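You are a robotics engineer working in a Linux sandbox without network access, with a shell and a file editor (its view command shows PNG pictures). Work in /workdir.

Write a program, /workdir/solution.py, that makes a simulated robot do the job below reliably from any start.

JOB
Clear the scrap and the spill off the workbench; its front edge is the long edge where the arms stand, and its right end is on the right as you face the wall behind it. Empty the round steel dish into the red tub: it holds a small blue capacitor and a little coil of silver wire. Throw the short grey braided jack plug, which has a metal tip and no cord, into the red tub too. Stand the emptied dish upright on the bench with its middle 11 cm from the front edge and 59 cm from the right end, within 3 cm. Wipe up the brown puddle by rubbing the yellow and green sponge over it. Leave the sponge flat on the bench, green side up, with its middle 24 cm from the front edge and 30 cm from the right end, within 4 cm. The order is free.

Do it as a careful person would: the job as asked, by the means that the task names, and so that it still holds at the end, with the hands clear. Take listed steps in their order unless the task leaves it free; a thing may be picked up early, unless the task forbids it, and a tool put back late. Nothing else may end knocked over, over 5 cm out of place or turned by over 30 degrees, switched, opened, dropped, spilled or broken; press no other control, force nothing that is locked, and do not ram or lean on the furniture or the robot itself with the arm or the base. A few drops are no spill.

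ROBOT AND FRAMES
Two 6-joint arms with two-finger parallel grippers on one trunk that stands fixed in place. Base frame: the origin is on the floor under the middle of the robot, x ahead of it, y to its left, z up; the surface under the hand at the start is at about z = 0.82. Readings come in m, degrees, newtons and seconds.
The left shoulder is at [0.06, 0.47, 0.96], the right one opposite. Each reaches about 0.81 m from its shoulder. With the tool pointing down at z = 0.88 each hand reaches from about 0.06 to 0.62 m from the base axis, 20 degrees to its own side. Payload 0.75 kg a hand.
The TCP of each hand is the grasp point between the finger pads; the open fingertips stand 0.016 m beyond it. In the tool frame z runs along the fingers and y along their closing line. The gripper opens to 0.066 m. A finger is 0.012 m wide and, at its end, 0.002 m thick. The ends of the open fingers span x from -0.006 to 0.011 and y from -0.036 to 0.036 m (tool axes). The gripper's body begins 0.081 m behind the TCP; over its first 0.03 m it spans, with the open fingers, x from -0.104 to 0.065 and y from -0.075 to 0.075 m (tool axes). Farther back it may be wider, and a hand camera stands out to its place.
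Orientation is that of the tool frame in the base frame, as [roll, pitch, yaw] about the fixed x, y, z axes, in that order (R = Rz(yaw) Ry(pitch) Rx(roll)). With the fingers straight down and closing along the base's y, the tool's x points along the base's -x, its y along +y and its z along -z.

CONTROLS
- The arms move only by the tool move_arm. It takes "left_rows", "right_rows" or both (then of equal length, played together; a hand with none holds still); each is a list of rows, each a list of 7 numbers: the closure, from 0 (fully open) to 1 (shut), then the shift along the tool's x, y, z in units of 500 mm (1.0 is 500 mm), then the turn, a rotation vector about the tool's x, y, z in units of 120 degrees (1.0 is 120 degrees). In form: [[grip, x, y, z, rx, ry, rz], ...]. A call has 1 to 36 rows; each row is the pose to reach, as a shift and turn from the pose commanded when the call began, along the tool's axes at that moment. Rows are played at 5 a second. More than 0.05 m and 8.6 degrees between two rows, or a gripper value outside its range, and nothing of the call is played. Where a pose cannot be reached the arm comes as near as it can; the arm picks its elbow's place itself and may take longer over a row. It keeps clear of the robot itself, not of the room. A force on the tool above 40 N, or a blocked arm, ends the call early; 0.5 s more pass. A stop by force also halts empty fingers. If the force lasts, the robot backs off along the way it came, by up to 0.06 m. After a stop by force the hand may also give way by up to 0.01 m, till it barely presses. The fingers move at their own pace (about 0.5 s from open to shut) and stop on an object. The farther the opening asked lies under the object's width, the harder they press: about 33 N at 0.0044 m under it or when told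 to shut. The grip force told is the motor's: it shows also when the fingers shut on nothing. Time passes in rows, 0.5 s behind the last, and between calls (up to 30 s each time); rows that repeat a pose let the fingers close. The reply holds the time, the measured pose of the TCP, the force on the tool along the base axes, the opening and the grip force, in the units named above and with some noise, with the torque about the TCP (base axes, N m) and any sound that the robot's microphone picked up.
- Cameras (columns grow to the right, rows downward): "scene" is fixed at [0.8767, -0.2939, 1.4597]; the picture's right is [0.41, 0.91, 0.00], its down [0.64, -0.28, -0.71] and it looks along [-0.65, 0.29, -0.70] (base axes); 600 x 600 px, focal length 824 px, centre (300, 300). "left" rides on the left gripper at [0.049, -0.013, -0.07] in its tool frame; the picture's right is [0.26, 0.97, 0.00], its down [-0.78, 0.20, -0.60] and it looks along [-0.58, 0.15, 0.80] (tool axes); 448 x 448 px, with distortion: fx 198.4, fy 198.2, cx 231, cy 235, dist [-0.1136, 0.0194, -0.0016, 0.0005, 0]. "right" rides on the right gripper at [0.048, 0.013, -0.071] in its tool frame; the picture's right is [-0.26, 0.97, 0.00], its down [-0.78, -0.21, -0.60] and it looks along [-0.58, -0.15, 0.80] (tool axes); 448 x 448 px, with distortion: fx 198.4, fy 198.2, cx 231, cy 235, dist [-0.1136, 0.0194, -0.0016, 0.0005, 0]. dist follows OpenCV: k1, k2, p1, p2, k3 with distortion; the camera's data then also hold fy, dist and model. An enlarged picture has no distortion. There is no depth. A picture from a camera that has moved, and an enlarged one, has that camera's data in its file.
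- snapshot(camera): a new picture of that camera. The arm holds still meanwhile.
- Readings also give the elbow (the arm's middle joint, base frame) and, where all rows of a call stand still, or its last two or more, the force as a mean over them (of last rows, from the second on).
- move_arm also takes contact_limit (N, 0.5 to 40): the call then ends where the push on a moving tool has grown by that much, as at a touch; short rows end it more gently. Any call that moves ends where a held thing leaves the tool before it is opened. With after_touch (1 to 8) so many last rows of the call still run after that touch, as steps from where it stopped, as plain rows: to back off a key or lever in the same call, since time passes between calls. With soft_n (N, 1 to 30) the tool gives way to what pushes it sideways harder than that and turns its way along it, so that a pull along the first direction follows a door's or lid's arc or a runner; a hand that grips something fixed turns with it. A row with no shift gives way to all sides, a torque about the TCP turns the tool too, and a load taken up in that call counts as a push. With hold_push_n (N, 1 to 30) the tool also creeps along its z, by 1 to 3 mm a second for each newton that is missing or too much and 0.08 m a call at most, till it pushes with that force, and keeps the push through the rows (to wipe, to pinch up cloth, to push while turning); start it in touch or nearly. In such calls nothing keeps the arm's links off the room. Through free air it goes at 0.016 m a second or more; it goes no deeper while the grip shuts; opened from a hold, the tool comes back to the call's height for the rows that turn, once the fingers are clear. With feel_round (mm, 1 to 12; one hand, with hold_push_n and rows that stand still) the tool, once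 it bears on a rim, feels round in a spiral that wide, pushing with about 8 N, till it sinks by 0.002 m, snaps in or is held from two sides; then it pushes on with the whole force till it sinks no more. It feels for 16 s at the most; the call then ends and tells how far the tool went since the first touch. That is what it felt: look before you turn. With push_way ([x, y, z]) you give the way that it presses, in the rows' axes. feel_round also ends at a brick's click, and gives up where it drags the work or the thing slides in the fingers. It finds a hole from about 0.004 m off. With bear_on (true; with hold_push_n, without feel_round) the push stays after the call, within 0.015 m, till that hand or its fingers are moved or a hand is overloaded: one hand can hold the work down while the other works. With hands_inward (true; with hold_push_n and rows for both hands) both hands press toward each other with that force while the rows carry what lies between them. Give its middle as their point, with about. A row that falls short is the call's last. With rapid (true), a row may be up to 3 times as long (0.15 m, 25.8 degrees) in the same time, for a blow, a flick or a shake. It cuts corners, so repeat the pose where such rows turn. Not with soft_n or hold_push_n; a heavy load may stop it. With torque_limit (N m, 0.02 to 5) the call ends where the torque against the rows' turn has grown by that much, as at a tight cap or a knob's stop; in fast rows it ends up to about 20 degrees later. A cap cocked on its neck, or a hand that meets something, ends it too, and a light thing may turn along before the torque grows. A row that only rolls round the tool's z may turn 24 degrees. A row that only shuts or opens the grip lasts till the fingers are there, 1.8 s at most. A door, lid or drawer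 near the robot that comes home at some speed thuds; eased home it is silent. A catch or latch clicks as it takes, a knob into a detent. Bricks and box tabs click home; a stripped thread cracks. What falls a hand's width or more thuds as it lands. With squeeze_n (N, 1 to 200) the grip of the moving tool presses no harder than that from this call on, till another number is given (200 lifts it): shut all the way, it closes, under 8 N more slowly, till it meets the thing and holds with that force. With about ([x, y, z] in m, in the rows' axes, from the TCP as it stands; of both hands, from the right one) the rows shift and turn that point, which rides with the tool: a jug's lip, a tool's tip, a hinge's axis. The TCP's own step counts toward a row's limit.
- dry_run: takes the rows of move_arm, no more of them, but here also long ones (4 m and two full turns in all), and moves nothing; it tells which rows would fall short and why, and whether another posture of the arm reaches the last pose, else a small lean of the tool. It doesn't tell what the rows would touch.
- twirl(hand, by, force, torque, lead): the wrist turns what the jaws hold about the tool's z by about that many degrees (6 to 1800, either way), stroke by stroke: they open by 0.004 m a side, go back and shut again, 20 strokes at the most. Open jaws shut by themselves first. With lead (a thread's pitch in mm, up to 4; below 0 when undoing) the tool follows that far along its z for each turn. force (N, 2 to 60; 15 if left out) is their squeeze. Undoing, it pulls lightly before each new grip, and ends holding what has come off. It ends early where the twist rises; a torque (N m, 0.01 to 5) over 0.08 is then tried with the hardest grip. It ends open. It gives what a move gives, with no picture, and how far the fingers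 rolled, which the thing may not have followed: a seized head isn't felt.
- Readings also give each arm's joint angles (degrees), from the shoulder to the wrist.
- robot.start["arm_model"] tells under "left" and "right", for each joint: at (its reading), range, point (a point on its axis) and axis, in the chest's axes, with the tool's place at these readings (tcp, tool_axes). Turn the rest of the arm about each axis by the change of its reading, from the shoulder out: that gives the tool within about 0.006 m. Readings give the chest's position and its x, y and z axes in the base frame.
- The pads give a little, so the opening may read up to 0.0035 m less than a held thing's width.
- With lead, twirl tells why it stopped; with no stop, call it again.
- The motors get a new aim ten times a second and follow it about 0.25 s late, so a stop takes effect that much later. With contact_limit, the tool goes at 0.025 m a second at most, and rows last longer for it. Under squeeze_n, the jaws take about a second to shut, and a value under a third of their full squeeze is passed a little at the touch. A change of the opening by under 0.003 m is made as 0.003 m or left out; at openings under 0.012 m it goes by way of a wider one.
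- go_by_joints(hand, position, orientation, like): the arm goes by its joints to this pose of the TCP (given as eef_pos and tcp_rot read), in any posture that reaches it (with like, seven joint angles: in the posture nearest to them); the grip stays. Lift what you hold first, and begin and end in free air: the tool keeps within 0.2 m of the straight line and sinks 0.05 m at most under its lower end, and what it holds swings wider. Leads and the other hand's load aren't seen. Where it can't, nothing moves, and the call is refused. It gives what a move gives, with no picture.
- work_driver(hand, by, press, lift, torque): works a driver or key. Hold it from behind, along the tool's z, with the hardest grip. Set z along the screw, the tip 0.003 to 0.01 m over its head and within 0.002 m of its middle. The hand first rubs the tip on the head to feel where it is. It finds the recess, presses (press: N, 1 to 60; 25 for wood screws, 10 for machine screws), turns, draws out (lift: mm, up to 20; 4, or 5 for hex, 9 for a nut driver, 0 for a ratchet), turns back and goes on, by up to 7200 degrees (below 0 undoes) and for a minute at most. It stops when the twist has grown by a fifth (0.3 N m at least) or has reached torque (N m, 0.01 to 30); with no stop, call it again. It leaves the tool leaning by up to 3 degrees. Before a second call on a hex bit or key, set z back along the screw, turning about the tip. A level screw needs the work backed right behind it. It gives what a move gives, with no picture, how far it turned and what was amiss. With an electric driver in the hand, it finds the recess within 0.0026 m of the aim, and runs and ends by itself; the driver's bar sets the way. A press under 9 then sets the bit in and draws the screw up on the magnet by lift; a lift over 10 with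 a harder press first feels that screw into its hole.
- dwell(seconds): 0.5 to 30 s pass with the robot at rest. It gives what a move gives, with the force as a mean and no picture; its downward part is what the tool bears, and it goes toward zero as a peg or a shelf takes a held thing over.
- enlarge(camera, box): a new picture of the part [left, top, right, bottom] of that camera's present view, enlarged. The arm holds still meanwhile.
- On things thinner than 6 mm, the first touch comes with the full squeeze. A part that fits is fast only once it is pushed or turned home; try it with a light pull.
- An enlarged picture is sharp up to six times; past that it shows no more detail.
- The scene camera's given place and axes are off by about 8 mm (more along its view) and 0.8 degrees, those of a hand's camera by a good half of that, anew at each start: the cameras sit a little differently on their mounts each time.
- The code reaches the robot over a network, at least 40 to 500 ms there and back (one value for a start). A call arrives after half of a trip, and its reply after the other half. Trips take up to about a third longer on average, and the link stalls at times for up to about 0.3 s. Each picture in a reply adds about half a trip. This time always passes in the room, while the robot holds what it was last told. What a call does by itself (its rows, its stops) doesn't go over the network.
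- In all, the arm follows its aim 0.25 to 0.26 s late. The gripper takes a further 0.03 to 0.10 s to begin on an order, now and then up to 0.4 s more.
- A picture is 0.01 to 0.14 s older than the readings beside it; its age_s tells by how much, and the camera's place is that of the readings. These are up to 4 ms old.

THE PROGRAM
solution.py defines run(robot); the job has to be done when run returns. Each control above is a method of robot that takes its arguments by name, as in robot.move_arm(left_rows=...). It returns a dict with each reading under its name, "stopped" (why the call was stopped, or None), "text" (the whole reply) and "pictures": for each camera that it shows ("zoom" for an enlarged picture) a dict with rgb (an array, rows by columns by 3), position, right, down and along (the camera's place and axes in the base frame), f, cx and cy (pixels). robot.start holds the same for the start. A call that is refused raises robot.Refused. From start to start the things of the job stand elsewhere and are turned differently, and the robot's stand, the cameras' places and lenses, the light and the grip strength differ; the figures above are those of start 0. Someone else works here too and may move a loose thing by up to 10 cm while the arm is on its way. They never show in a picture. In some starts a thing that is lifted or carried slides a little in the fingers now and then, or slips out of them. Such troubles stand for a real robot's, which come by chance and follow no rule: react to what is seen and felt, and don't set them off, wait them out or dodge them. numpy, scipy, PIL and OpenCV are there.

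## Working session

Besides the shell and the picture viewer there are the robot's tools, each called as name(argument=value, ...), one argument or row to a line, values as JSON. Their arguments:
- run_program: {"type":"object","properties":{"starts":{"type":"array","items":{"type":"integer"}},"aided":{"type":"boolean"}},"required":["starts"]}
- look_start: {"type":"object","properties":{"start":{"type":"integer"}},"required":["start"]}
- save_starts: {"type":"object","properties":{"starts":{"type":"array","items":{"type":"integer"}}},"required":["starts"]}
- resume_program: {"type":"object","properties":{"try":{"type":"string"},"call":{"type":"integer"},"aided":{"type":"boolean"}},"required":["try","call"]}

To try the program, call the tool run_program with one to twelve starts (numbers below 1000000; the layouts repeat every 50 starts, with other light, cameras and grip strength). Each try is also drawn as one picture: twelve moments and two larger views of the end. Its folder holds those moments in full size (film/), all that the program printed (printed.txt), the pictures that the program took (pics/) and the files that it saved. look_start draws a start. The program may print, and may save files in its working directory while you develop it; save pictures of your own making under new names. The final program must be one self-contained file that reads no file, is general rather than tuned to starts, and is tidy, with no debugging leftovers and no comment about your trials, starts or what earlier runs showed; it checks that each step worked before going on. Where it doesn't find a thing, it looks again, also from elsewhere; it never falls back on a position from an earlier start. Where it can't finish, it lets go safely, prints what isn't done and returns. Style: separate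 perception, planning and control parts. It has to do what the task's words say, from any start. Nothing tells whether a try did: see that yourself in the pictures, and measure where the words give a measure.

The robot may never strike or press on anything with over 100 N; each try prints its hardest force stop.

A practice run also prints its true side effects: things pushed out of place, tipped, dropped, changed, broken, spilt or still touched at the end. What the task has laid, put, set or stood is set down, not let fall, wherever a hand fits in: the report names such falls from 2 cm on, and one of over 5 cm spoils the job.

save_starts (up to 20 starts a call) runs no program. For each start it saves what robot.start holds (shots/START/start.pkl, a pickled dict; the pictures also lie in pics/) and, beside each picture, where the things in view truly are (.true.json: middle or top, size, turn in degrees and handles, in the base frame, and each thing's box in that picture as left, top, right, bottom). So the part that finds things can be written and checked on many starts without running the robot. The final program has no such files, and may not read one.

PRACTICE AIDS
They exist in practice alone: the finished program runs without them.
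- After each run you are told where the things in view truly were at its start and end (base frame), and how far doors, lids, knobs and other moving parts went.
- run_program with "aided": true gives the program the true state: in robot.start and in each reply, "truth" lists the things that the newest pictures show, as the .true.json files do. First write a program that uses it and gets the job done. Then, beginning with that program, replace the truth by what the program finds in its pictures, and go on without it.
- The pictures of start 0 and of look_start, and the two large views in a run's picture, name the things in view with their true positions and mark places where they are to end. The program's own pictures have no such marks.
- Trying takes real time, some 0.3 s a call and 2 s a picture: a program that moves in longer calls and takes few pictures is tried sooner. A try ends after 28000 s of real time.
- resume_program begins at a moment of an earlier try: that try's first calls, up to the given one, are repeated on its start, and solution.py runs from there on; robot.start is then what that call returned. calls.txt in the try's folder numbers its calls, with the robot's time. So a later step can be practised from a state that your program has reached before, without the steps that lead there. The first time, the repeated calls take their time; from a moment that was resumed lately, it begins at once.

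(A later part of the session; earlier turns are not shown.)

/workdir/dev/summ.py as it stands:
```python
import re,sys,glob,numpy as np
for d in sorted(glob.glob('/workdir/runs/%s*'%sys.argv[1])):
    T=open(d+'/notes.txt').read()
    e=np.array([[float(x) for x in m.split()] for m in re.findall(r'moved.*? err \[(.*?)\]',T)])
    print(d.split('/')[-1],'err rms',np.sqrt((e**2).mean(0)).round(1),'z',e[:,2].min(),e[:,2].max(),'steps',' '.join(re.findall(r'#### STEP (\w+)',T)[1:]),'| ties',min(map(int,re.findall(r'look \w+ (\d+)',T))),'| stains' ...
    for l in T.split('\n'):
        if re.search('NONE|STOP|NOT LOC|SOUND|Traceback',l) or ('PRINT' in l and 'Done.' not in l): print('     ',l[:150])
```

run_program(
  starts=[1,7,13,22],
  aided=true,
)

```text
start 1: the program ran to its end; ended at 793 s after 372 calls; force stops 0; side effects: sponge was laid on the spill, not wiped over it; picture: runs/014_start1/film.png
truly, at the start (base frame, m): blue capacitor middle [0.497, -0.074, 0.83], turned -90.0 degrees; red battery recycling tub middle [0.475, 0.138, 0.847], turned -165.0 degrees; tinned wire coil middle [0.465, -0.08, 0.827], turned -90.0 degrees; braided jack plug middle [0.418, 0.22, 0.824], turned 21.0 degrees; steel dish middle [0.48, -0.08, 0.834], turned -90.0 degrees; workbench front strip top [0.365, 0.4, 0.82], turned -90.0 degrees; sponge middle [0.316, -0.168, 0.836]; microfibre cloth middle [0.368, -0.332, 0.823], its own corners [[0.275, -0.234, 0.823], [0.269, -0.42, 0.823], [0.455, -0.427, 0.823], [0.461, -0.241, 0.823]], 100% lying open; bench cleaner bottle trigger middle [0.55, -0.389, 1.0], turned to -0.0 degrees (shut 0.0, open 20.0); green filter board middle [0.6, -0.03, 0.826], turned -82.0 degrees; bench cleaner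 bottle middle [0.55, -0.42, 0.932], turned -90.0 degrees; flux pen's cap middle [0.642, -0.181, 0.826], turned 0.0 degrees; flux pen middle [0.642, -0.133, 0.826], turned 0.0 degrees; flux brush middle [0.581, -0.32, 0.828], turned -10.0 degrees; soldering iron middle [0.736, -0.2, 0.9], turned 0.0 degrees
truly, at the end (base frame, m): blue capacitor middle [0.48, -0.141, 0.826], turned 74.0 degrees; red battery recycling tub middle [0.475, 0.138, 0.847], turned -165.0 degrees; tinned wire coil middle [0.459, -0.085, 0.827], turned 124.0 degrees; braided jack plug middle [0.475, 0.137, 0.826], turned -69.0 degrees; steel dish middle [0.347, 0.1, 0.834], turned -16.0 degrees; sponge middle [0.316, -0.168, 0.836]; battery pack middle [0.605, 0.293, 0.829], turned -89.0 degrees; back cover middle [0.61, 0.284, 0.824], turned -89.0 degrees; open radio middle [0.61, 0.456, 0.845], turned -90.0 degrees; precision screwdriver middle [0.685, 0.184, 0.825], turned -131.0 degrees; silicone work mat middle [0.668, 0.392, 0.822], turned -87.0 degrees; small hex driver middle [0.693, 0.128, 0.826], turned -154.0 degrees; bench cleaner bottle trigger middle [0.55, -0.389, 1.0], turned to -0.0 degrees (shut 0.0, open 20.0); microfibre cloth middle [0.368, -0.332, 0.823], its own corners [[0.275, -0.234, 0.823], [0.269, -0.42, 0.823], [0.455, -0.427, 0.823], [0.461, -0.241, 0.823]], 100% lying open; aerial end panel middle [0.777, 0.256, 0.822], turned -101.0 degrees; bench cleaner bottle middle [0.55, -0.42, 0.932], turned -90.0 degrees
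truly, parts that move: bench cleaner bottle trigger turns from 0 (shut) to 20 (open) degrees: -0 at the start, -0 to -0 on the way, -0 at the end
gather_capacitor: there is no way to bring the capacitor to the tub
gather_capacitor: there is no way to bring the capacitor to the tub
gather_capacitor: there is no way to bring the capacitor to the tub
gather_capacitor: there is no way to bring the capacitor to the tub
gather_capacitor: there is no way to bring the capacitor to the tub
 File "solution.py", line 1823, in empty_dish
    if self.pours: raise KeyboardInterrupt
                   ^^^^^^^^^^^^^^^^^^^^^^^
KeyboardInterrupt

start 7: the program ran to its end; ended at 465 s after 207 calls; force stops 0; side effects: sponge was laid on the spill, not wiped over it; picture: runs/014_start7/film.png
truly, at the start (base frame, m): blue capacitor middle [0.497, -0.074, 0.83], turned -90.0 degrees; red battery recycling tub middle [0.472, 0.095, 0.847], turned -109.0 degrees; tinned wire coil middle [0.465, -0.08, 0.827], turned -90.0 degrees; braided jack plug middle [0.367, 0.172, 0.824], turned 85.0 degrees; steel dish middle [0.48, -0.08, 0.834], turned -90.0 degrees; workbench front strip top [0.365, 0.4, 0.82], turned -90.0 degrees; sponge middle [0.283, -0.163, 0.836]; microfibre cloth middle [0.368, -0.332, 0.823], its own corners [[0.275, -0.234, 0.823], [0.269, -0.42, 0.823], [0.455, -0.427, 0.823], [0.461, -0.241, 0.823]], 100% lying open; green filter board middle [0.6, -0.03, 0.826], turned -82.0 degrees; battery pack middle [0.605, 0.293, 0.829], turned -89.0 degrees; back cover middle [0.61, 0.284, 0.824], turned -89.0 degrees; small hex driver middle [0.693, 0.128, 0.826], turned -154.0 degrees; precision screwdriver middle [0.685, 0.184, 0.825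], turned -131.0 degrees
truly, at the end (base frame, m): blue capacitor middle [0.482, 0.093, 0.828], turned 40.0 degrees; red battery recycling tub middle [0.472, 0.095, 0.847], turned -109.0 degrees; tinned wire coil middle [0.58, -0.11, 0.827], turned -42.0 degrees; braided jack plug middle [0.484, 0.08, 0.826], turned -137.0 degrees; steel dish middle [0.349, 0.098, 0.834], turned 20.0 degrees; sponge middle [0.283, -0.163, 0.836]; battery pack middle [0.605, 0.293, 0.829], turned -89.0 degrees; back cover middle [0.61, 0.284, 0.824], turned -89.0 degrees; open radio middle [0.61, 0.456, 0.845], turned -90.0 degrees; precision screwdriver middle [0.685, 0.184, 0.825], turned -131.0 degrees; silicone work mat middle [0.668, 0.392, 0.822], turned -87.0 degrees; small hex driver middle [0.693, 0.128, 0.826], turned -154.0 degrees; bench cleaner bottle trigger middle [0.55, -0.389, 1.0], turned to -0.0 degrees (shut 0.0, open 20.0); microfibre cloth middle [0.368, -0.332, 0.823], its own corners [[0.275, -0.234, 0.823], [0.269, -0.42, 0.823], [0.455, -0.427, 0.823], [0.461, -0.241, 0.823]], 100% lying open; aerial end panel middle [0.777, 0.256, 0.822], turned -101.0 degrees; bench cleaner bottle middle [0.55, -0.42, 0.932], turned -90.0 degrees
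truly, parts that move: bench cleaner bottle trigger turns from 0 (shut) to 20 (open) degrees: -0 at the start, -0 to -0 on the way, -0 at the end
 File "solution.py", line 1823, in empty_dish
    if self.pours: raise KeyboardInterrupt
                   ^^^^^^^^^^^^^^^^^^^^^^^
KeyboardInterrupt

start 13: the program ran to its end; ended at 486 s after 203 calls; force stops 0; side effects: sponge was laid on the spill, not wiped over it; picture: runs/014_start13/film.png
truly, at the start (base frame, m): blue capacitor middle [0.497, -0.024, 0.83], turned -90.0 degrees; red battery recycling tub middle [0.478, 0.078, 0.847], turned -6.0 degrees; tinned wire coil middle [0.465, -0.03, 0.827], turned -90.0 degrees; braided jack plug middle [0.344, 0.286, 0.824], turned 115.0 degrees; steel dish middle [0.48, -0.03, 0.834], turned -90.0 degrees; workbench front strip top [0.365, 0.45, 0.82], turned -90.0 degrees; sponge middle [0.302, -0.122, 0.836]; microfibre cloth middle [0.368, -0.282, 0.823], its own corners [[0.275, -0.184, 0.823], [0.269, -0.37, 0.823], [0.455, -0.377, 0.823], [0.461, -0.191, 0.823]], 100% lying open; green filter board middle [0.6, 0.02, 0.826], turned -82.0 degrees; bench cleaner bottle middle [0.55, -0.37, 0.932], turned -90.0 degrees; flux brush middle [0.581, -0.27, 0.828], turned -10.0 degrees; flux pen's cap middle [0.642, -0.131, 0.826], turned 0.0 degrees; flux pen middle [0.642, -0.083, 0.826], turned 0.0 degrees
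truly, at the end (base frame, m): blue capacitor middle [0.478, 0.094, 0.828], turned 148.0 degrees; red battery recycling tub middle [0.478, 0.078, 0.847], turned -6.0 degrees; tinned wire coil middle [0.554, -0.03, 0.827], turned 38.0 degrees; braided jack plug middle [0.496, 0.07, 0.826], turned -159.0 degrees; steel dish middle [0.351, 0.147, 0.834], turned -69.0 degrees; workbench front strip top [0.365, 0.45, 0.82], turned -90.0 degrees; sponge middle [0.302, -0.122, 0.836]; battery pack middle [0.605, 0.343, 0.829], turned -89.0 degrees; back cover middle [0.61, 0.334, 0.824], turned -89.0 degrees; battery plug middle [0.577, 0.424, 0.849], turned -90.0 degrees; black battery wire middle [0.584, 0.416, 0.843]; white battery wire middle [0.582, 0.416, 0.842]; precision screwdriver middle [0.685, 0.234, 0.825], turned -131.0 degrees; small hex driver middle [0.693, 0.178, 0.826], turned -154.0 degrees; silicone work mat middle [0.668, 0.442, 0.822], turned -87.0 degrees; open radio middle [0.61, 0.506, 0.845], turned -90.0 degrees
truly, parts that move: bench cleaner bottle trigger turns from 0 (shut) to 20 (open) degrees: -0 at the start, -0 to -0 on the way, -0 at the end
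 File "solution.py", line 1823, in empty_dish
    if self.pours: raise KeyboardInterrupt
                   ^^^^^^^^^^^^^^^^^^^^^^^
KeyboardInterrupt

start 22: the program ran to its end; ended at 541 s after 227 calls; force stops 0; side effects: spray tipped; spray was pushed out of place; sponge was laid on the spill, not wiped over it; picture: runs/014_start22/film.png
truly, at the start (base frame, m): blue capacitor middle [0.447, -0.124, 0.83], turned -90.0 degrees; red battery recycling tub middle [0.423, -0.03, 0.847], turned 179.0 degrees; tinned wire coil middle [0.415, -0.13, 0.827], turned -90.0 degrees; braided jack plug middle [0.409, 0.182, 0.824], turned 11.0 degrees; steel dish middle [0.43, -0.13, 0.834], turned -90.0 degrees; workbench front strip top [0.315, 0.35, 0.82], turned -90.0 degrees; sponge middle [0.353, -0.241, 0.836]; bench cleaner bottle trigger middle [0.5, -0.439, 1.0], turned to -0.0 degrees (shut 0.0, open 20.0); microfibre cloth middle [0.318, -0.382, 0.823], its own corners [[0.225, -0.284, 0.823], [0.219, -0.47, 0.823], [0.405, -0.477, 0.823], [0.411, -0.291, 0.823]], 100% lying open; bench cleaner bottle middle [0.5, -0.47, 0.932], turned -90.0 degrees; green filter board middle [0.55, -0.08, 0.826], turned -82.0 degrees; flux pen's cap middle [0.592, -0.231, 0.826], turned 0.0 degrees; flux pen middle [0.592, -0.183, 0.826], turned 0.0 degrees; flux brush middle [0.531, -0.37, 0.828], turned -10.0 degrees; soldering iron middle [0.686, -0.25, 0.9], turned 0.0 degrees; small hex driver middle [0.643, 0.078, 0.826], turned -154.0 degrees
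truly, at the end (base frame, m): blue capacitor middle [0.452, -0.027, 0.828], turned -105.0 degrees; red battery recycling tub middle [0.423, -0.03, 0.847], turned 179.0 degrees; tinned wire coil middle [0.423, -0.151, 0.823], turned -132.0 degrees; braided jack plug middle [0.426, -0.038, 0.826], turned -54.0 degrees; steel dish middle [0.3, 0.048, 0.834], turned -35.0 degrees; workbench front strip top [0.315, 0.35, 0.82], turned -90.0 degrees; sponge middle [0.353, -0.241, 0.836]; black battery wire middle [0.534, 0.316, 0.843]; white battery wire middle [0.532, 0.316, 0.842]; battery pack middle [0.555, 0.243, 0.829], turned -89.0 degrees; back cover middle [0.56, 0.234, 0.824], turned -89.0 degrees; open radio middle [0.56, 0.406, 0.845], turned -90.0 degrees; silicone work mat middle [0.618, 0.342, 0.822], turned -87.0 degrees; silver hex key middle [0.653, 0.293, 0.822], turned 71.0 degrees; dark hex key middle [0.654, 0.27, 0.822], turned -122.0 degrees; microfibre cloth middle [0.318, -0.382, 0.823], its own corners [[0.225, -0.284, 0.823], [0.219, -0.47, 0.823], [0.405, -0.477, 0.823], [0.411, -0.291, 0.823]], 100% lying open
truly, parts that move: bench cleaner bottle trigger turns from 0 (shut) to 20 (open) degrees: -0 at the start, -0 to -0 on the way, -0 at the end; fan rotor turns from 0 (shut) to 360 (open) degrees: -0 at the start, -0 to -0 on the way, -0 at the end; fan switch turns from -12 (shut) to 12 (open) degrees: -12 at the start, -12 to -12 on the way, -12 at the end
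 File "solution.py", line 1823, in empty_dish
    if self.pours: raise KeyboardInterrupt
                   ^^^^^^^^^^^^^^^^^^^^^^^
KeyboardInterrupt
```

```bash
cd /workdir; wc -l src/*; python dev/summ.py 014
```

```text
  155 src/00_head.py
  356 src/10_see.py
  251 src/15_things.py
  388 src/20_plan.py
  180 src/30_control.py
  396 src/40_job.py
 1726 total
014_start1 err rms [1.1 1.  2.4] z -10.3 5.9 steps throw_plug empty_dish gather_capacitor gather_capacitor gather_capacitor gather_capacitor gather_capacitor gather_coil | ties 21 | stains ['6876', '6881', '6884', '6887', '6892', '6894', '6883']
      133 305.9 PRINT gather_capacitor: there is no way to bring the capacitor to the tub
      176 391.3 PRINT gather_capacitor: there is no way to bring the capacitor to the tub
      218 474.2 PRINT gather_capacitor: there is no way to bring the capacitor to the tub
      263 558.3 PRINT gather_capacitor: there is no way to bring the capacitor to the tub
      308 643.0 PRINT gather_capacitor: there is no way to bring the capacitor to the tub
      335 699.9 find coil NONE true [[0.459, -0.085, 0.827], 124, 90]
      336 699.9 find coil NONE true [[0.459, -0.085, 0.827], 124, 90]
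      337 699.9 find coil NONE true [[0.459, -0.085, 0.827], 124, 90]
      338 699.9 find coil NONE true [[0.459, -0.085, 0.827], 124, 90]
      339 699.9 find coil NONE true [[0.459, -0.085, 0.827], 124, 90]
      340 699.9 find coil NONE true [[0.459, -0.085, 0.827], 124, 90]
      341 699.9 find coil NONE true [[0.459, -0.085, 0.827], 124, 90]
      345 710.8 find coil NONE true [[0.459, -0.085, 0.827], 124, 90]
      349 723.1 find coil NONE true [[0.459, -0.085, 0.827], 124, 90]
      355 741.7 find coil NONE true [[0.459, -0.085, 0.827], 124, 90]
      361 758.1 find coil NONE true [[0.459, -0.085, 0.827], 124, 90]
      368 780.5 find coil NONE true [[0.459, -0.085, 0.827], 124, 90]
      372 792.9 find coil NONE true [[0.459, -0.085, 0.827], 124, 90]
      372 792.9 Traceback (most recent call last):
      372 792.9 PRINT  File "solution.py", line 1823, in empty_dish
014_start13 err rms [1.3 1.1 2.3] z -5.1 4.7 steps throw_plug empty_dish gather_capacitor gather_coil | ties 33 | stains ['6667', '6679', '6674']
       58 136.2   look right NOT LOCATED Pose([ 0.4421 -0.031   0.8473] yaw -269.7 tilt 42.0) [-1.8 -0.3 -6.4] [-1.6 -1.5  3.1]
      166 394.2 find coil NONE true [[0.554, -0.03, 0.827], 38, 90]
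      167 394.2 find coil NONE true [[0.554, -0.03, 0.827], 38, 90]
      168 394.2 find coil NONE true [[0.554, -0.03, 0.827], 38, 90]
      169 394.2 find coil NONE true [[0.554, -0.03, 0.827], 38, 90]
      170 394.2 find coil NONE true [[0.554, -0.03, 0.827], 38, 90]
      171 394.2 find coil NONE true [[0.554, -0.03, 0.827], 38, 90]
      172 394.2 find coil NONE true [[0.554, -0.03, 0.827], 38, 90]
      176 405.2 find coil NONE true [[0.554, -0.03, 0.827], 38, 90]
      182 424.2 find coil NONE true [[0.554, -0.03, 0.827], 38, 90]
      186 436.3 find coil NONE true [[0.554, -0.03, 0.827], 38, 90]
      192 453.5 find coil NONE true [[0.554, -0.03, 0.827], 38, 90]
      199 474.9 find coil NONE true [[0.554, -0.03, 0.827], 38, 90]
      203 485.8 find coil NONE true [[0.554, -0.03, 0.827], 38, 90]
      203 485.8 Traceback (most recent call last):
      203 485.8 PRINT  File "solution.py", line 1823, in empty_dish
014_start22 err rms [1.3 1.5 2.3] z -6.0 7.0 steps throw_plug empty_dish gather_capacitor gather_coil | ties 28 | stains ['6331', '6719', '6712']
       72 167.3 SOUND [heard: thud]
       74 169.4 find tub NONE true [[0.423, -0.03, 0.847], 179, 0]
      123 302.1 find capacitor NONE true [[0.604, -0.425, 0.826], 144, 72]
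      124 302.1 find capacitor NONE true [[0.604, -0.425, 0.826], 144, 72]
      125 302.1 find capacitor NONE true [[0.604, -0.425, 0.826], 144, 72]
      126 302.1 find capacitor NONE true [[0.604, -0.425, 0.826], 144, 72]
      127 302.1 find capacitor NONE true [[0.604, -0.425, 0.826], 144, 72]
      128 302.1 find capacitor NONE true [[0.604, -0.425, 0.826], 144, 72]
      129 302.1 find capacitor NONE true [[0.604, -0.425, 0.826], 144, 72]
      137 323.5 find capacitor NONE true [[0.604, -0.425, 0.826], 144, 72]
      138 323.5 find capacitor NONE true [[0.604, -0.425, 0.826], 144, 72]
      190 451.5 find coil NONE true [[0.423, -0.151, 0.823], -132, 0]
      191 451.5 find coil NONE true [[0.423, -0.151, 0.823], -132, 0]
      192 451.5 find coil NONE true [[0.423, -0.151, 0.823], -132, 0]
      193 451.5 find coil NONE true [[0.423, -0.151, 0.823], -132, 0]
      194 451.5 find coil NONE true [[0.423, -0.151, 0.823], -132, 0]
      195 451.5 find coil NONE true [[0.423, -0.151, 0.823], -132, 0]
      196 451.5 find coil NONE true [[0.423, -0.151, 0.823], -132, 0]
      200 462.1 find coil NONE true [[0.423, -0.151, 0.823], -132, 0]
      204 472.8 find coil NONE true [[0.423, -0.151, 0.823], -132, 0]
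      210 491.3 find coil NONE true [[0.423, -0.151, 0.823], -132, 0]
      216 507.8 find coil NONE true [[0.423, -0.151, 0.823], -132, 0]
      223 529.9 find coil NONE true [[0.423, -0.151, 0.823], -132, 0]
      227 540.5 find coil NONE true [[0.423, -0.151, 0.823], -132, 0]
      227 540.5 Traceback (most recent call last):
      227 540.5 PRINT  File "solution.py", line 1823, in empty_dish
014_start7 err rms [1.1 1.  1.9] z -7.6 5.0 steps throw_plug empty_dish gather_capacitor gather_coil | ties 39 | stains ['6817', '6858', '6852']
       72 164.5   look right NOT LOCATED Pose([ 0.5048 -0.1162  0.952 ] yaw -91.5 tilt 94.4) [-6.5  7.8 -4.7] [-1.9 -2.5  2.8]
      170 377.0 find coil NONE true [[0.58, -0.11, 0.827], -42, 90]
      171 377.0 find coil NONE true [[0.58, -0.11, 0.827], -42, 90]
      172 377.0 find coil NONE true [[0.58, -0.11, 0.827], -42, 90]
      173 377.0 find coil NONE true [[0.58, -0.11, 0.827], -42, 90]
      174 377.0 find coil NONE true [[0.58, -0.11, 0.827], -42, 90]
      175 377.0 find coil NONE true [[0.58, -0.11, 0.827], -42, 90]
      176 377.0 find coil NONE true [[0.58, -0.11, 0.827], -42, 90]
      180 386.0 find coil NONE true [[0.58, -0.11, 0.827], -42, 90]
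      186 404.3 find coil NONE true [[0.58, -0.11, 0.827], -42, 90]
      190 415.5 find coil NONE true [[0.58, -0.11, 0.827], -42, 90]
      196 432.6 find coil NONE true [[0.58, -0.11, 0.827], -42, 90]
      203 453.1 find coil NONE true [[0.58, -0.11, 0.827], -42, 90]
      207 464.6 find coil NONE true [[0.58, -0.11, 0.827], -42, 90]
      207 464.6 Traceback (most recent call last):
      207 464.6 PRINT  File "solution.py", line 1823, in empty_dish
```

```bash
cd /workdir; cat src/00_head.py src/10_see.py
```

```text
"""Clears a workbench with two arms: scrap into the tub, dish and sponge to their places, puddle wiped up.

Perception  matches the grain of the bench top between the cameras. That yields one map of the bench,
            the true pose of a hand from one picture, and the places of the things.
Planning    chooses hands, grasps and paths that are in reach and clear of the things on the bench.
Control     moves the hands to true poses.
Job         runs the steps and checks each one.

Lengths are in metres and angles in degrees, in the robot's base frame.
"""
import copy
import re
from collections import Counter
from contextlib import suppress
from dataclasses import dataclass, replace
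from functools import cached_property
from itertools import product
from typing import NamedTuple

import cv2
import numpy as np
from scipy.ndimage import map_coordinates
from scipy.optimize import least_squares, minimize
from scipy.spatial.transform import Rotation

BENCH_Z = 0.82
HANDS = ("left", "right")

# Goals: distance from the front edge, distance from the right end.
GOALS = {"dish": (0.11, 0.59), "sponge": (0.24, 0.30)}


@dataclass(frozen=True)
class Shape:
    """An upright prism with rounded corners."""
    length: float
    width: float
    corner: float
    height: float


TUB = Shape(0.0895, 0.0895, 0.006, 0.055)
SPONGE = Shape(0.095, 0.065, 0.008, 0.031)
DISH = Shape(0.079, 0.079, 0.0395, 0.029)
PLUG = Shape(0.044, 0.007, 0.003, 0.007)
CAPACITOR = Shape(0.019, 0.0125, 0.002, 0.0125)
COIL = Shape(0.020, 0.014, 0.007, 0.006)

FULL_OPENING = 0.066
FINGERTIP = 0.016  # how far the fingertips stand beyond the TCP
X_AXIS, Y_AXIS, UP = np.eye(3)
FINGERS_DOWN = np.diag([-1.0, 1.0, -1.0])


class Failed(Exception):
    """A step could not be done."""


# ---------------------------------------------------------------- geometry

def turn(axis, degrees):
    """The rotation about an axis; either may be an array of many."""
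    vectors = np.asarray(axis, float) * np.asarray(degrees, float)[..., None]
    return Rotation.from_rotvec(vectors.reshape(-1, 3), degrees=True).as_matrix().reshape(vectors.shape + (3,))


def turn_between(a, b):
    """The rotation vector, in base axes, that takes orientation a to b."""
    return Rotation.from_matrix(b @ a.T).as_rotvec(degrees=True)


def wrapped(degrees):
    return (degrees + 180) % 360 - 180


def heading(degrees):
    return np.stack([np.cos(np.radians(degrees)), np.sin(np.radians(degrees))], -1)


def bearing(vector):
    return np.degrees(np.arctan2(vector[..., 1], vector[..., 0]))


def at_height(xy, height=0.0):
    """The point at this height over the bench."""
    xy = np.asarray(xy, float)[..., :2]
    return np.concatenate([xy, np.full(xy.shape[:-1] + (1,), BENCH_Z + height)], -1)


def distance(a, b):
    return float(np.linalg.norm(np.subtract(a, b)))


@dataclass(frozen=True, eq=False)
class Pose:
    """A position and an orientation, or arrays of many."""
    p: np.ndarray
    R: np.ndarray

    @classmethod
    def stack(cls, poses):
        return cls(np.array([pose.p for pose in poses]), np.array([pose.R for pose in poses]))

    def __getitem__(self, index):
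        return Pose(self.p[index], self.R[index])

    def __matmul__(self, other):
        """Chains two poses, or carries points from this frame into its parent."""
        if isinstance(other, Pose):
            return Pose(self.p + (self.R @ other.p[..., None])[..., 0], self.R @ other.R)
        return (self.p if self.p.ndim == 1 else self.p[..., None, :]) + other @ np.swapaxes(self.R, -1, -2)

    def inverse(self):
        back = np.swapaxes(self.R, -1, -2)
        return Pose(-(back @ self.p[..., None])[..., 0], back)

    def raised(self, height):
        return self.shifted(height * UP)

    def shifted(self, shift):
        return Pose(self.p + shift, self.R)

    def nudged(self, change):
        """Shifted by the first three numbers and turned by the last three (radians)."""
        return Pose(self.p + change[:3], Rotation.from_rotvec(change[3:]).as_matrix() @ self.R)

    def toward(self, other, share):
        return Pose(self.p + share * (other.p - self.p), turn(turn_between(self.R, other.R), share) @ self.R)


@dataclass(frozen=True, eq=False)
class Thing:
    """A thing that rests on the bench; yaw is the heading of its length."""
    shape: Shape
    xy: np.ndarray
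    yaw: float = 0.0

    @property
    def pose(self):
        return Pose(at_height(self.xy), turn(UP, self.yaw))

    def turned_like(self, other):
        """The same thing, its yaw given as near to the other's as its symmetry allows."""
        if self.shape.length == 2 * self.shape.corner:
            return replace(self, yaw=other.yaw)
        folds = 4 if self.shape.length == self.shape.width else 2
        return replace(self, yaw=other.yaw + wrapped(folds * (self.yaw - other.yaw)) / folds)

    def outside(self, points):
        """The signed distance of points from the footprint."""
        s = self.shape
        local = np.abs((np.asarray(points)[..., :2] - self.xy) @ heading(np.array([self.yaw, self.yaw + 90])).T)
        over = local - [s.length / 2 - s.corner, s.width / 2 - s.corner]
        return np.linalg.norm(np.maximum(over, 0), axis=-1) + np.minimum(over.max(-1), 0) - s.corner


# ---------------------------------------------------------------- perception: pictures

# Hue range and least chroma, relative to the colour of the bench.
COLOURS = {"red": (-20, 25, 0.22), "brown": (42, 74, 0.16), "yellow to green": (73, 172, 0.24),
           "green": (128, 172, 0.24), "blue": (212, 275, 0.20)}
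WORK_AREA = (np.array([0.17, -0.45]), np.array([0.68, 0.50]))


def blur(image, sigma):
    return cv2.GaussianBlur(np.asarray(image, np.float32), (0, 0), sigma)


def masked_blur(image, mask, sigma):
    return blur(image * mask, sigma) / (blur(mask, sigma) + 1e-4)


def grown(mask, radius):
    """The mask dilated, or eroded for a negative radius."""
    kernel = cv2.getStructuringElement(cv2.MORPH_ELLIPSE, (2 * abs(radius) + 1,) * 2)
    return (cv2.dilate if radius > 0 else cv2.erode)(mask.astype(np.uint8), kernel) > 0


def blobs(mask, least):
    """The connected parts of at least so many cells, the largest first."""
    count, labels, stats, _ = cv2.connectedComponentsWithStats(mask.astype(np.uint8))
    areas = stats[:, cv2.CC_STAT_AREA]
    return [labels == k for k in sorted(range(1, count), key=lambda k: -areas[k]) if areas[k] >= least]


def sample(image, uv):
    return map_coordinates(np.asarray(image, np.float32), np.moveaxis(uv[..., ::-1], -1, 0), order=1, mode="nearest")


class Grid:
    """Square cells on the bench; rows run along x and columns along y."""

    def __init__(self, low, high, step=0.001):
        self.step = step
        self.low = np.round(np.asarray(low, float) / step) * step
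        self.shape = tuple(np.maximum(np.round((np.asarray(high) - self.low) / step).astype(int), 2))

    @classmethod
    def around(cls, xy, radius, step=0.001):
        return cls(np.asarray(xy[:2]) - radius, np.asarray(xy[:2]) + radius, step)

    def place(self, cell):
        return self.low + np.asarray(cell) * self.step

    def cell(self, xy):
        return (np.asarray(xy)[..., :2] - self.low) / self.step

    def points(self, height=0.0):
        return at_height(self.place(np.moveaxis(np.indices(self.shape), 0, -1)), height)


class View:
    """A picture with its camera's pose. Colours are given relative to tint, the colour of the bench."""

    def __init__(self, picture, tint=None):
        self.rgb = np.asarray(picture["rgb"])
        axes = np.array([picture["right"], picture["down"], picture["along"]], float).T
        self.pose = Pose(np.array(picture["position"], float), Rotation.from_matrix(axes).as_matrix())
        self.focal = np.array([picture["f"], picture.get("fy", picture["f"])], float)
        self.centre = np.array([picture["cx"], picture["cy"]], float) - 0.5
        self.distortion = np.array(picture.get("dist", np.zeros(5)), float)
        self.fingers = np.zeros(self.rgb.shape[:2], bool)
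        self.tint = self._bench_colour() if tint is None else tint

    def _bench_colour(self):
        uv = np.moveaxis(np.indices(self.rgb.shape[:2])[::-1, 3::6, 3::6], 0, -1).reshape(-1, 2)
        xy = self.on_plane(uv)[:, :2]
        colours = self.rgb[uv[:, 1], uv[:, 0]].astype(float) + 4
        pale = (colours.mean(1) > 62) & (colours.min(1) > 0.55 * colours.max(1))
        on_bench = pale & np.all((xy > (0.28, -0.4)) & (xy < (0.6, 0.45)), axis=1)
        return np.median(colours[on_bench if on_bench.sum() > 60 else slice(None)], axis=0)

    def at(self, pose):
        view = copy.copy(self)
        view.pose = pose
        return view

    def hidden_by(self, points):
        """The same view, in which what these points enclose counts as covered."""
        view, mask = copy.copy(self), np.zeros(self.fingers.shape, np.uint8)
        cv2.fillConvexPoly(mask, cv2.convexHull(np.round(self.project(points)).astype(np.int32)), 1)
        view.fingers = self.fingers | grown(mask, 4)
        return view

    def project(self, points):
        q = (np.asarray(points) - self.pose.p) @ self.pose.R
        x, y = np.clip(np.moveaxis(q[..., :2] / np.maximum(q[..., 2:], 1e-4), -1, 0), -5, 5)
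        k1, k2, p1, p2, k3 = self.distortion
        r = x * x + y * y
        radial = 1 + r * (k1 + r * (k2 + r * k3))
        bent = [x * radial + 2 * p1 * x * y + p2 * (r + 2 * x * x), y * radial + p1 * (r + 2 * y * y) + 2 * p2 * x * y]
        return np.stack(bent, -1) * self.focal + self.centre

    def on_plane(self, uv, height=0.0):
        """Where the rays through these pixels meet the level plane at this height over the bench."""
        bent = ((np.asarray(uv, float) - self.centre) / self.focal).reshape(-1, 1, 2)
        steps = (cv2.TERM_CRITERIA_COUNT, 20, 0)
        flat = cv2.undistortPointsIter(bent, np.eye(3), self.distortion, None, None, steps).reshape(-1, 2)
        rays = np.c_[flat, np.ones(len(flat))] @ self.pose.R.T
        return self.pose.p + rays * ((BENCH_Z + height - self.pose.p[2]) / np.minimum(rays[:, 2:], -1e-3))

    def shows(self, uv):
        inside = np.all((uv > 1) & (uv < np.array(self.fingers.shape[::-1]) - 2), axis=-1)
        return inside & (sample(self.fingers, uv) < 0.01)

    def plan(self, grid, height, *images):
        """Which cells of a level plane are in view, then each image as seen from above on that plane."""
        uv = self.project(grid.points(height)).astype(np.float32)
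        middle = self.on_plane(np.array(self.fingers.shape[::-1]) / 2, height)[0]
        sigma = max(0.4 * grid.step / self.pixel_size(middle), 0.1)
        warped = [cv2.remap(blur(image, sigma), uv, None, cv2.INTER_LINEAR, borderMode=cv2.BORDER_REPLICATE)
                  for image in images]
        return self.shows(uv), *warped

    def pixel_size(self, points):
        """About how much of the bench one pixel covers at these points."""
        ray = np.asarray(points) - self.pose.p
        far = np.linalg.norm(ray, axis=-1)
        off_axis = np.maximum(ray @ self.pose.R[:, 2] / far, 0.05)
        return far / self.focal[0] * off_axis / np.sqrt(np.maximum(-ray[..., 2] / far, 0.01))

    @cached_property
    def light(self):
        return np.log((self.rgb.mean(-1, dtype=np.float32) + 4) / np.float32(self.tint.mean()))

    @cached_property
    def _hue_chroma(self):
        logs = np.log((blur(self.rgb, 0.7) + 4) / self.tint.astype(np.float32))
        a, b = logs[..., 0] - logs[..., 1], logs[..., 1] - logs[..., 2]
        return (np.degrees(np.arctan2(b, a)) + 60) % 360 - 60, np.hypot(a, b)

    @property
    def chroma(self):
        return self._hue_chroma[1]

    @property
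    def black(self):
        """Where the robot itself, or another black thing, may hide something."""
        return self.fingers | ((self.light < -0.7) & (self.chroma < 0.22))

    def colour(self, name):
        low, high, least = COLOURS[name]
        hue, chroma = self._hue_chroma
        return (hue > low) & (hue < high) & (chroma > least) & (self.light > -2.2) & ~self.fingers


# ---------------------------------------------------------------- perception: the bench and the cameras

def grain(view, grid):
    """The speckle of the bare bench at unit contrast, and the cells in which it shows."""
    seen, light, chroma = view.plan(grid, 0.0, view.light, view.chroma)
    smooth = blur(light, 2.0)
    other = ~seen | (blur(chroma, 1.5) > 0.15) | (smooth < -0.8) | (np.abs(smooth - blur(light, 5.0)) > 0.06)
    bare = ~grown(other, 3) & (view.pixel_size(grid.points()) < 0.003)
    speckle = (blur(light, 1.0) - masked_blur(light, bare, 4.0)) * bare
    contrast = np.sqrt(masked_blur(speckle ** 2, bare, 10))
    bare &= contrast > 0.003
    return np.clip(speckle / (contrast + 1e-4), -2.5, 2.5) * bare, bare


class BenchMap:
    """The grain of the bench top, against which a picture's true camera pose is found."""
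    PATCH = 16

    def __init__(self, view):
        self.grid = Grid((0.02, -0.80), (0.86, 0.70))
        self.grain, self.known = grain(view, self.grid)

    def add(self, view):
        speckle, bare = grain(view, self.grid)
        new = bare & ~self.known
        self.grain[new] = speckle[new]
        self.known |= new

    def _matches(self, view, search):
        """Middles of patches where the view puts them, and where the map has them."""
        half, reach = self.PATCH, self.PATCH + search
        span, margin = min(0.42, 2.2 * (view.pose.p[2] - BENCH_Z)), (search + 2) * self.grid.step
        grid = Grid(np.maximum(view.pose.p[:2] - span, self.grid.low + margin),
                    np.minimum(view.pose.p[:2] + span, self.grid.place(self.grid.shape) - margin))
        speckle, bare = grain(view, grid)
        top, left = np.round(self.grid.cell(grid.low)).astype(int)
        known = self.known[top:top + bare.shape[0], left:left + bare.shape[1]]
        size = (2 * half + 1,) * 2
        usable = (cv2.blur(bare.astype(np.float32), size) > 0.65) & (cv2.blur(known.astype(np.float32), size) > 0.5)
        usable[:half] = usable[-half - 1:] = usable[:, :half] = usable[:, -half - 1:] = False
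        stride = max(7, int(np.sqrt(usable.sum() / 70)))
        pairs = []
        for r, c in np.argwhere(usable[::stride, ::stride]) * stride:
            area = self.grain[top + r - reach:top + r + reach + 1, left + c - reach:left + c + reach + 1]
            patch = speckle[r - half:r + half + 1, c - half:c + half + 1]
            score = cv2.matchTemplate(area, patch, cv2.TM_CCORR) / patch.size
            i, j = np.unravel_index(score.argmax(), score.shape)
            if score[i, j] > 0.25 and 0 < i < 2 * search and 0 < j < 2 * search:
                sides = np.array([[score[i - 1, j], score[i + 1, j]], [score[i, j - 1], score[i, j + 1]]])
                peak = (i, j) + (sides[:, 0] - sides[:, 1]) / (2 * sides.sum(1) - 4 * score[i, j] - 1e-9)
                pairs.append([grid.place((r, c)), grid.place((r, c) + peak - search)])
        return np.array(pairs).reshape(-1, 2, 2).transpose(1, 0, 2)

    def locate(self, guess, search=70):
        """The view at its true pose with its ties to the map (points, pixels), or None."""
        view = guess
        for cells, tolerance in ((search, 0.003), (10, 0.0015), (4, 0.001)):
            seen, mapped = self._matches(view, cells)
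            fitting = cv2.findHomography(seen, mapped, cv2.RANSAC, tolerance, maxIters=4000)[1] if len(seen) > 9 else None
            if fitting is None or fitting.sum() < (10 if cells == search else 20):
                return None
            fitting = fitting.ravel() > 0
            points, pixels = at_height(mapped[fitting]), view.project(at_height(seen[fitting]))

            def misfit(change):
                pixel_errors = guess.at(guess.pose.nudged(change)).project(points) - pixels
                return np.r_[pixel_errors.ravel() / 0.5, change[:3] / 0.015, change[3:] / 0.08]

            change = least_squares(misfit, np.zeros(6), x_scale=[0.01] * 3 + [0.05] * 3, loss="soft_l1").x
            if np.linalg.norm(change[:3]) > 0.09 or np.linalg.norm(change[3:]) > 0.22:
                return None
            view = guess.at(guess.pose.nudged(change))
        view.ties = points, pixels
        return view


def adjust_scene_camera(scene, hand_views):
    """The scene camera's pose that agrees best with the hands' pictures and the arms' readings.

    hand_views holds, for each picture, the view as read, the TCP as read and the view located on the scene's map.
    """
    in_scene = [scene.project(located.ties[0]) for _, _, located in hand_views]

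    def misfit(changes):
        changes = changes.reshape(-1, 6)
        camera = scene.at(scene.pose.nudged(changes[0]))
        errors = [changes[0, :3] @ scene.pose.R / (0.006, 0.006, 0.012), changes[0, 3:] / 0.01]
        for (read, tcp, located), uv, change in zip(hand_views, in_scene, changes[1:]):
            pose = located.pose.nudged(change)
            errors += [(located.at(pose).project(camera.on_plane(uv)) - located.ties[1]).ravel() / 0.3,
                       (pose @ (read.pose.inverse() @ tcp) - tcp) / (0.008, 0.008, 0.005),
                       turn_between(read.pose.R, pose.R) / 4]
        return np.concatenate(errors)

    count = len(hand_views) + 1
    fit = least_squares(misfit, np.zeros(6 * count), x_scale=0.01, loss="soft_l1", max_nfev=25)
    return scene.pose.nudged(fit.x[:6])


@dataclass(frozen=True, eq=False)
class BenchEdges:
    """The bench's front right corner, the way into the bench and the way along it."""
    corner: np.ndarray
    inward: np.ndarray
    leftward: np.ndarray

    def place(self, from_front, from_right):
        return self.corner + from_front * self.inward + from_right * self.leftward

    def depth(self, xy):
        """How far points lie inside the nearer of the two edges."""
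        offset = np.asarray(xy)[..., :2] - self.corner
        return np.minimum(offset @ self.inward, offset @ self.leftward)


def find_edges(views):
    """The bench's front and right edges, or None unless both show.

    The top is where located views agree on the grain; near its border, an edge is a straight step in all of them.
    """
    grid = Grid((0.08, -0.80), (0.70, 0.40))
    grains, bares = zip(*(grain(view, grid) for view in views))
    witnesses = np.sum(bares, axis=0)
    agreement = (np.sum(grains, axis=0) ** 2 - np.sum(np.square(grains), axis=0)) / np.maximum(witnesses * (witnesses - 1), 1)
    top = np.any(blobs(grown(grown(blur(agreement, 4) > 0.22, -4), 4), 1500), axis=0)
    if top.sum() < 20000:
        return None
    row = np.argmax(top.sum(1) > 0.3 * top.sum(1).max())
    column = np.argmax(top[row:row + 250].sum(0) > 50)
    rough = grid.place((row, column))
    steps, shown = np.zeros((2, *grid.shape)), np.zeros(grid.shape)
    for view in views:
        seen, light = view.plan(grid, 0.0, view.light)
        seen = grown(seen & (view.pixel_size(grid.points()) < 0.0035), -6)
        shown += seen
        for axis, sigmas in enumerate(((6, 1.3), (1.3, 6))):
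            slope = np.gradient(cv2.GaussianBlur(light, (0, 0), sigmas[0], sigmaY=sigmas[1]), axis=axis)
            steps[axis] += seen * np.abs(slope) / (np.abs(slope) + 0.02)

    def best_line(axis, start, length, yaws):
        """The strength, yaw and offset of the best line near the one that runs from start."""
        lines = []
        for yaw in yaws:
            normal, along = heading(yaw + 90 * np.array([axis, 1 - axis]))
            offsets = (start + length / 2 * np.eye(2)[1 - axis]) @ normal + np.arange(-0.024, 0.015, 0.0005)
            points = offsets[:, None, None] * normal + (start @ along + np.arange(0.01, length, 0.004))[:, None] * along
            step, count = (sample(image, grid.cell(points)[..., ::-1]).mean(1) for image in (steps[axis], shown))
            strength = step / np.maximum(count, 1)
            lines.append((strength.max() - np.median(strength), yaw, offsets[strength.argmax()]))
        return max(lines)

    front_strength, yaw, front = best_line(0, rough, 0.75, np.arange(-4, 4.1, 0.1))
    end_strength, _, end = best_line(1, rough, 0.2, [yaw])
    if min(front_strength, end_strength) < 0.15:
        return None
    inward, leftward = heading(yaw), heading(yaw + 90)
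    return BenchEdges(front * inward + end * leftward, inward, leftward)


def finger_edges(opening, side):
    """Three edges of a finger's outline in the tool frame, as (from, to): lower edge, tip and outer ridge."""
    low, high = (np.array([x, side * opening / 2, FINGERTIP - 0.001]) for x in (-0.0042, 0.0054))
    outer = high + (0, side * 0.0019, 0)
    return [(low + 0.03 * np.array([-0.357, side * 0.102, -1]), low), (low, high),
            (outer, outer + 0.018 * np.array([0.2, side * 0.456, -1]))]


def calibrate_mount(view, mount, opening):
    """The camera's true pose in the tool frame, from the fingers' outline against the bench; None if it is unclear."""
    shares = np.linspace(0.1, 0.9, 9)[:, None]
    edges = [(a + shares * (b - a), side) for side in (-1, 1) for a, b in finger_edges(opening, side)]
    points = np.concatenate([edge for edge, _ in edges])
    outward = []
    for edge, side in edges:
        first, last = view.at(mount).project(edge[[0, -1]])
        outward += [side * np.array([last[1] - first[1], first[0] - last[0]]) / distance(first, last)] * len(edge)
    outward = np.array(outward)

    def contrast(shifts, light, gap):
        uv = view.at(mount).project(points - np.reshape(shifts, (-1, 1, 3)))
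        return np.clip(sample(light, uv + gap * outward) - sample(light, uv - gap * outward), -0.3, 1.0).mean(1)

    brightness = np.exp(view.light)
    shifts = np.moveaxis(np.mgrid[-12:13, -12:13, -12:13:2], 0, -1).reshape(-1, 3) * 0.001
    rough = shifts[contrast(shifts, blur(brightness, 1.2), 2.0).argmax()]
    sharp = blur(brightness, 0.6)
    fit = minimize(lambda shift: -contrast(shift, sharp, 1.0)[0], rough, method="Nelder-Mead",
                   options={"initial_simplex": rough + 0.001 * np.eye(4, 3), "xatol": 2e-5, "fatol": 1e-5})
    return mount.shifted(fit.x) if contrast(fit.x, sharp, 3.0)[0] > 0.35 else None


def finger_mask(view, mount, opening):
    """The pixels of a hand camera's view that its own fingers cover."""
    mask = np.zeros(view.rgb.shape[:2], np.uint8)
    for side in (-1, 1):
        (lower, low), _, (outer, ridge) = finger_edges(opening, side)
        root = [low + 2.6 * (lower - low), outer + 3.6 * (ridge - outer)]
        outline = np.concatenate([np.linspace(a, b, 12) for a, b in ((root[0], low), (outer, root[1]))])
        uv = view.at(mount).project(outline)
        far = uv[[-1, 0]] + [[side * 900, 500], [0, 900]]
        cv2.fillPoly(mask, [np.round(np.r_[uv, far]).astype(np.int32)], 1)
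    dark = [part for part in blobs(grown(view.black, -2), 400) if (part & (mask > 0)).any()]
    near = grown(mask, int(0.22 * view.focal[0])) if dark else False
    return grown((mask > 0) | (np.any(dark, axis=0) & near), 3)
```

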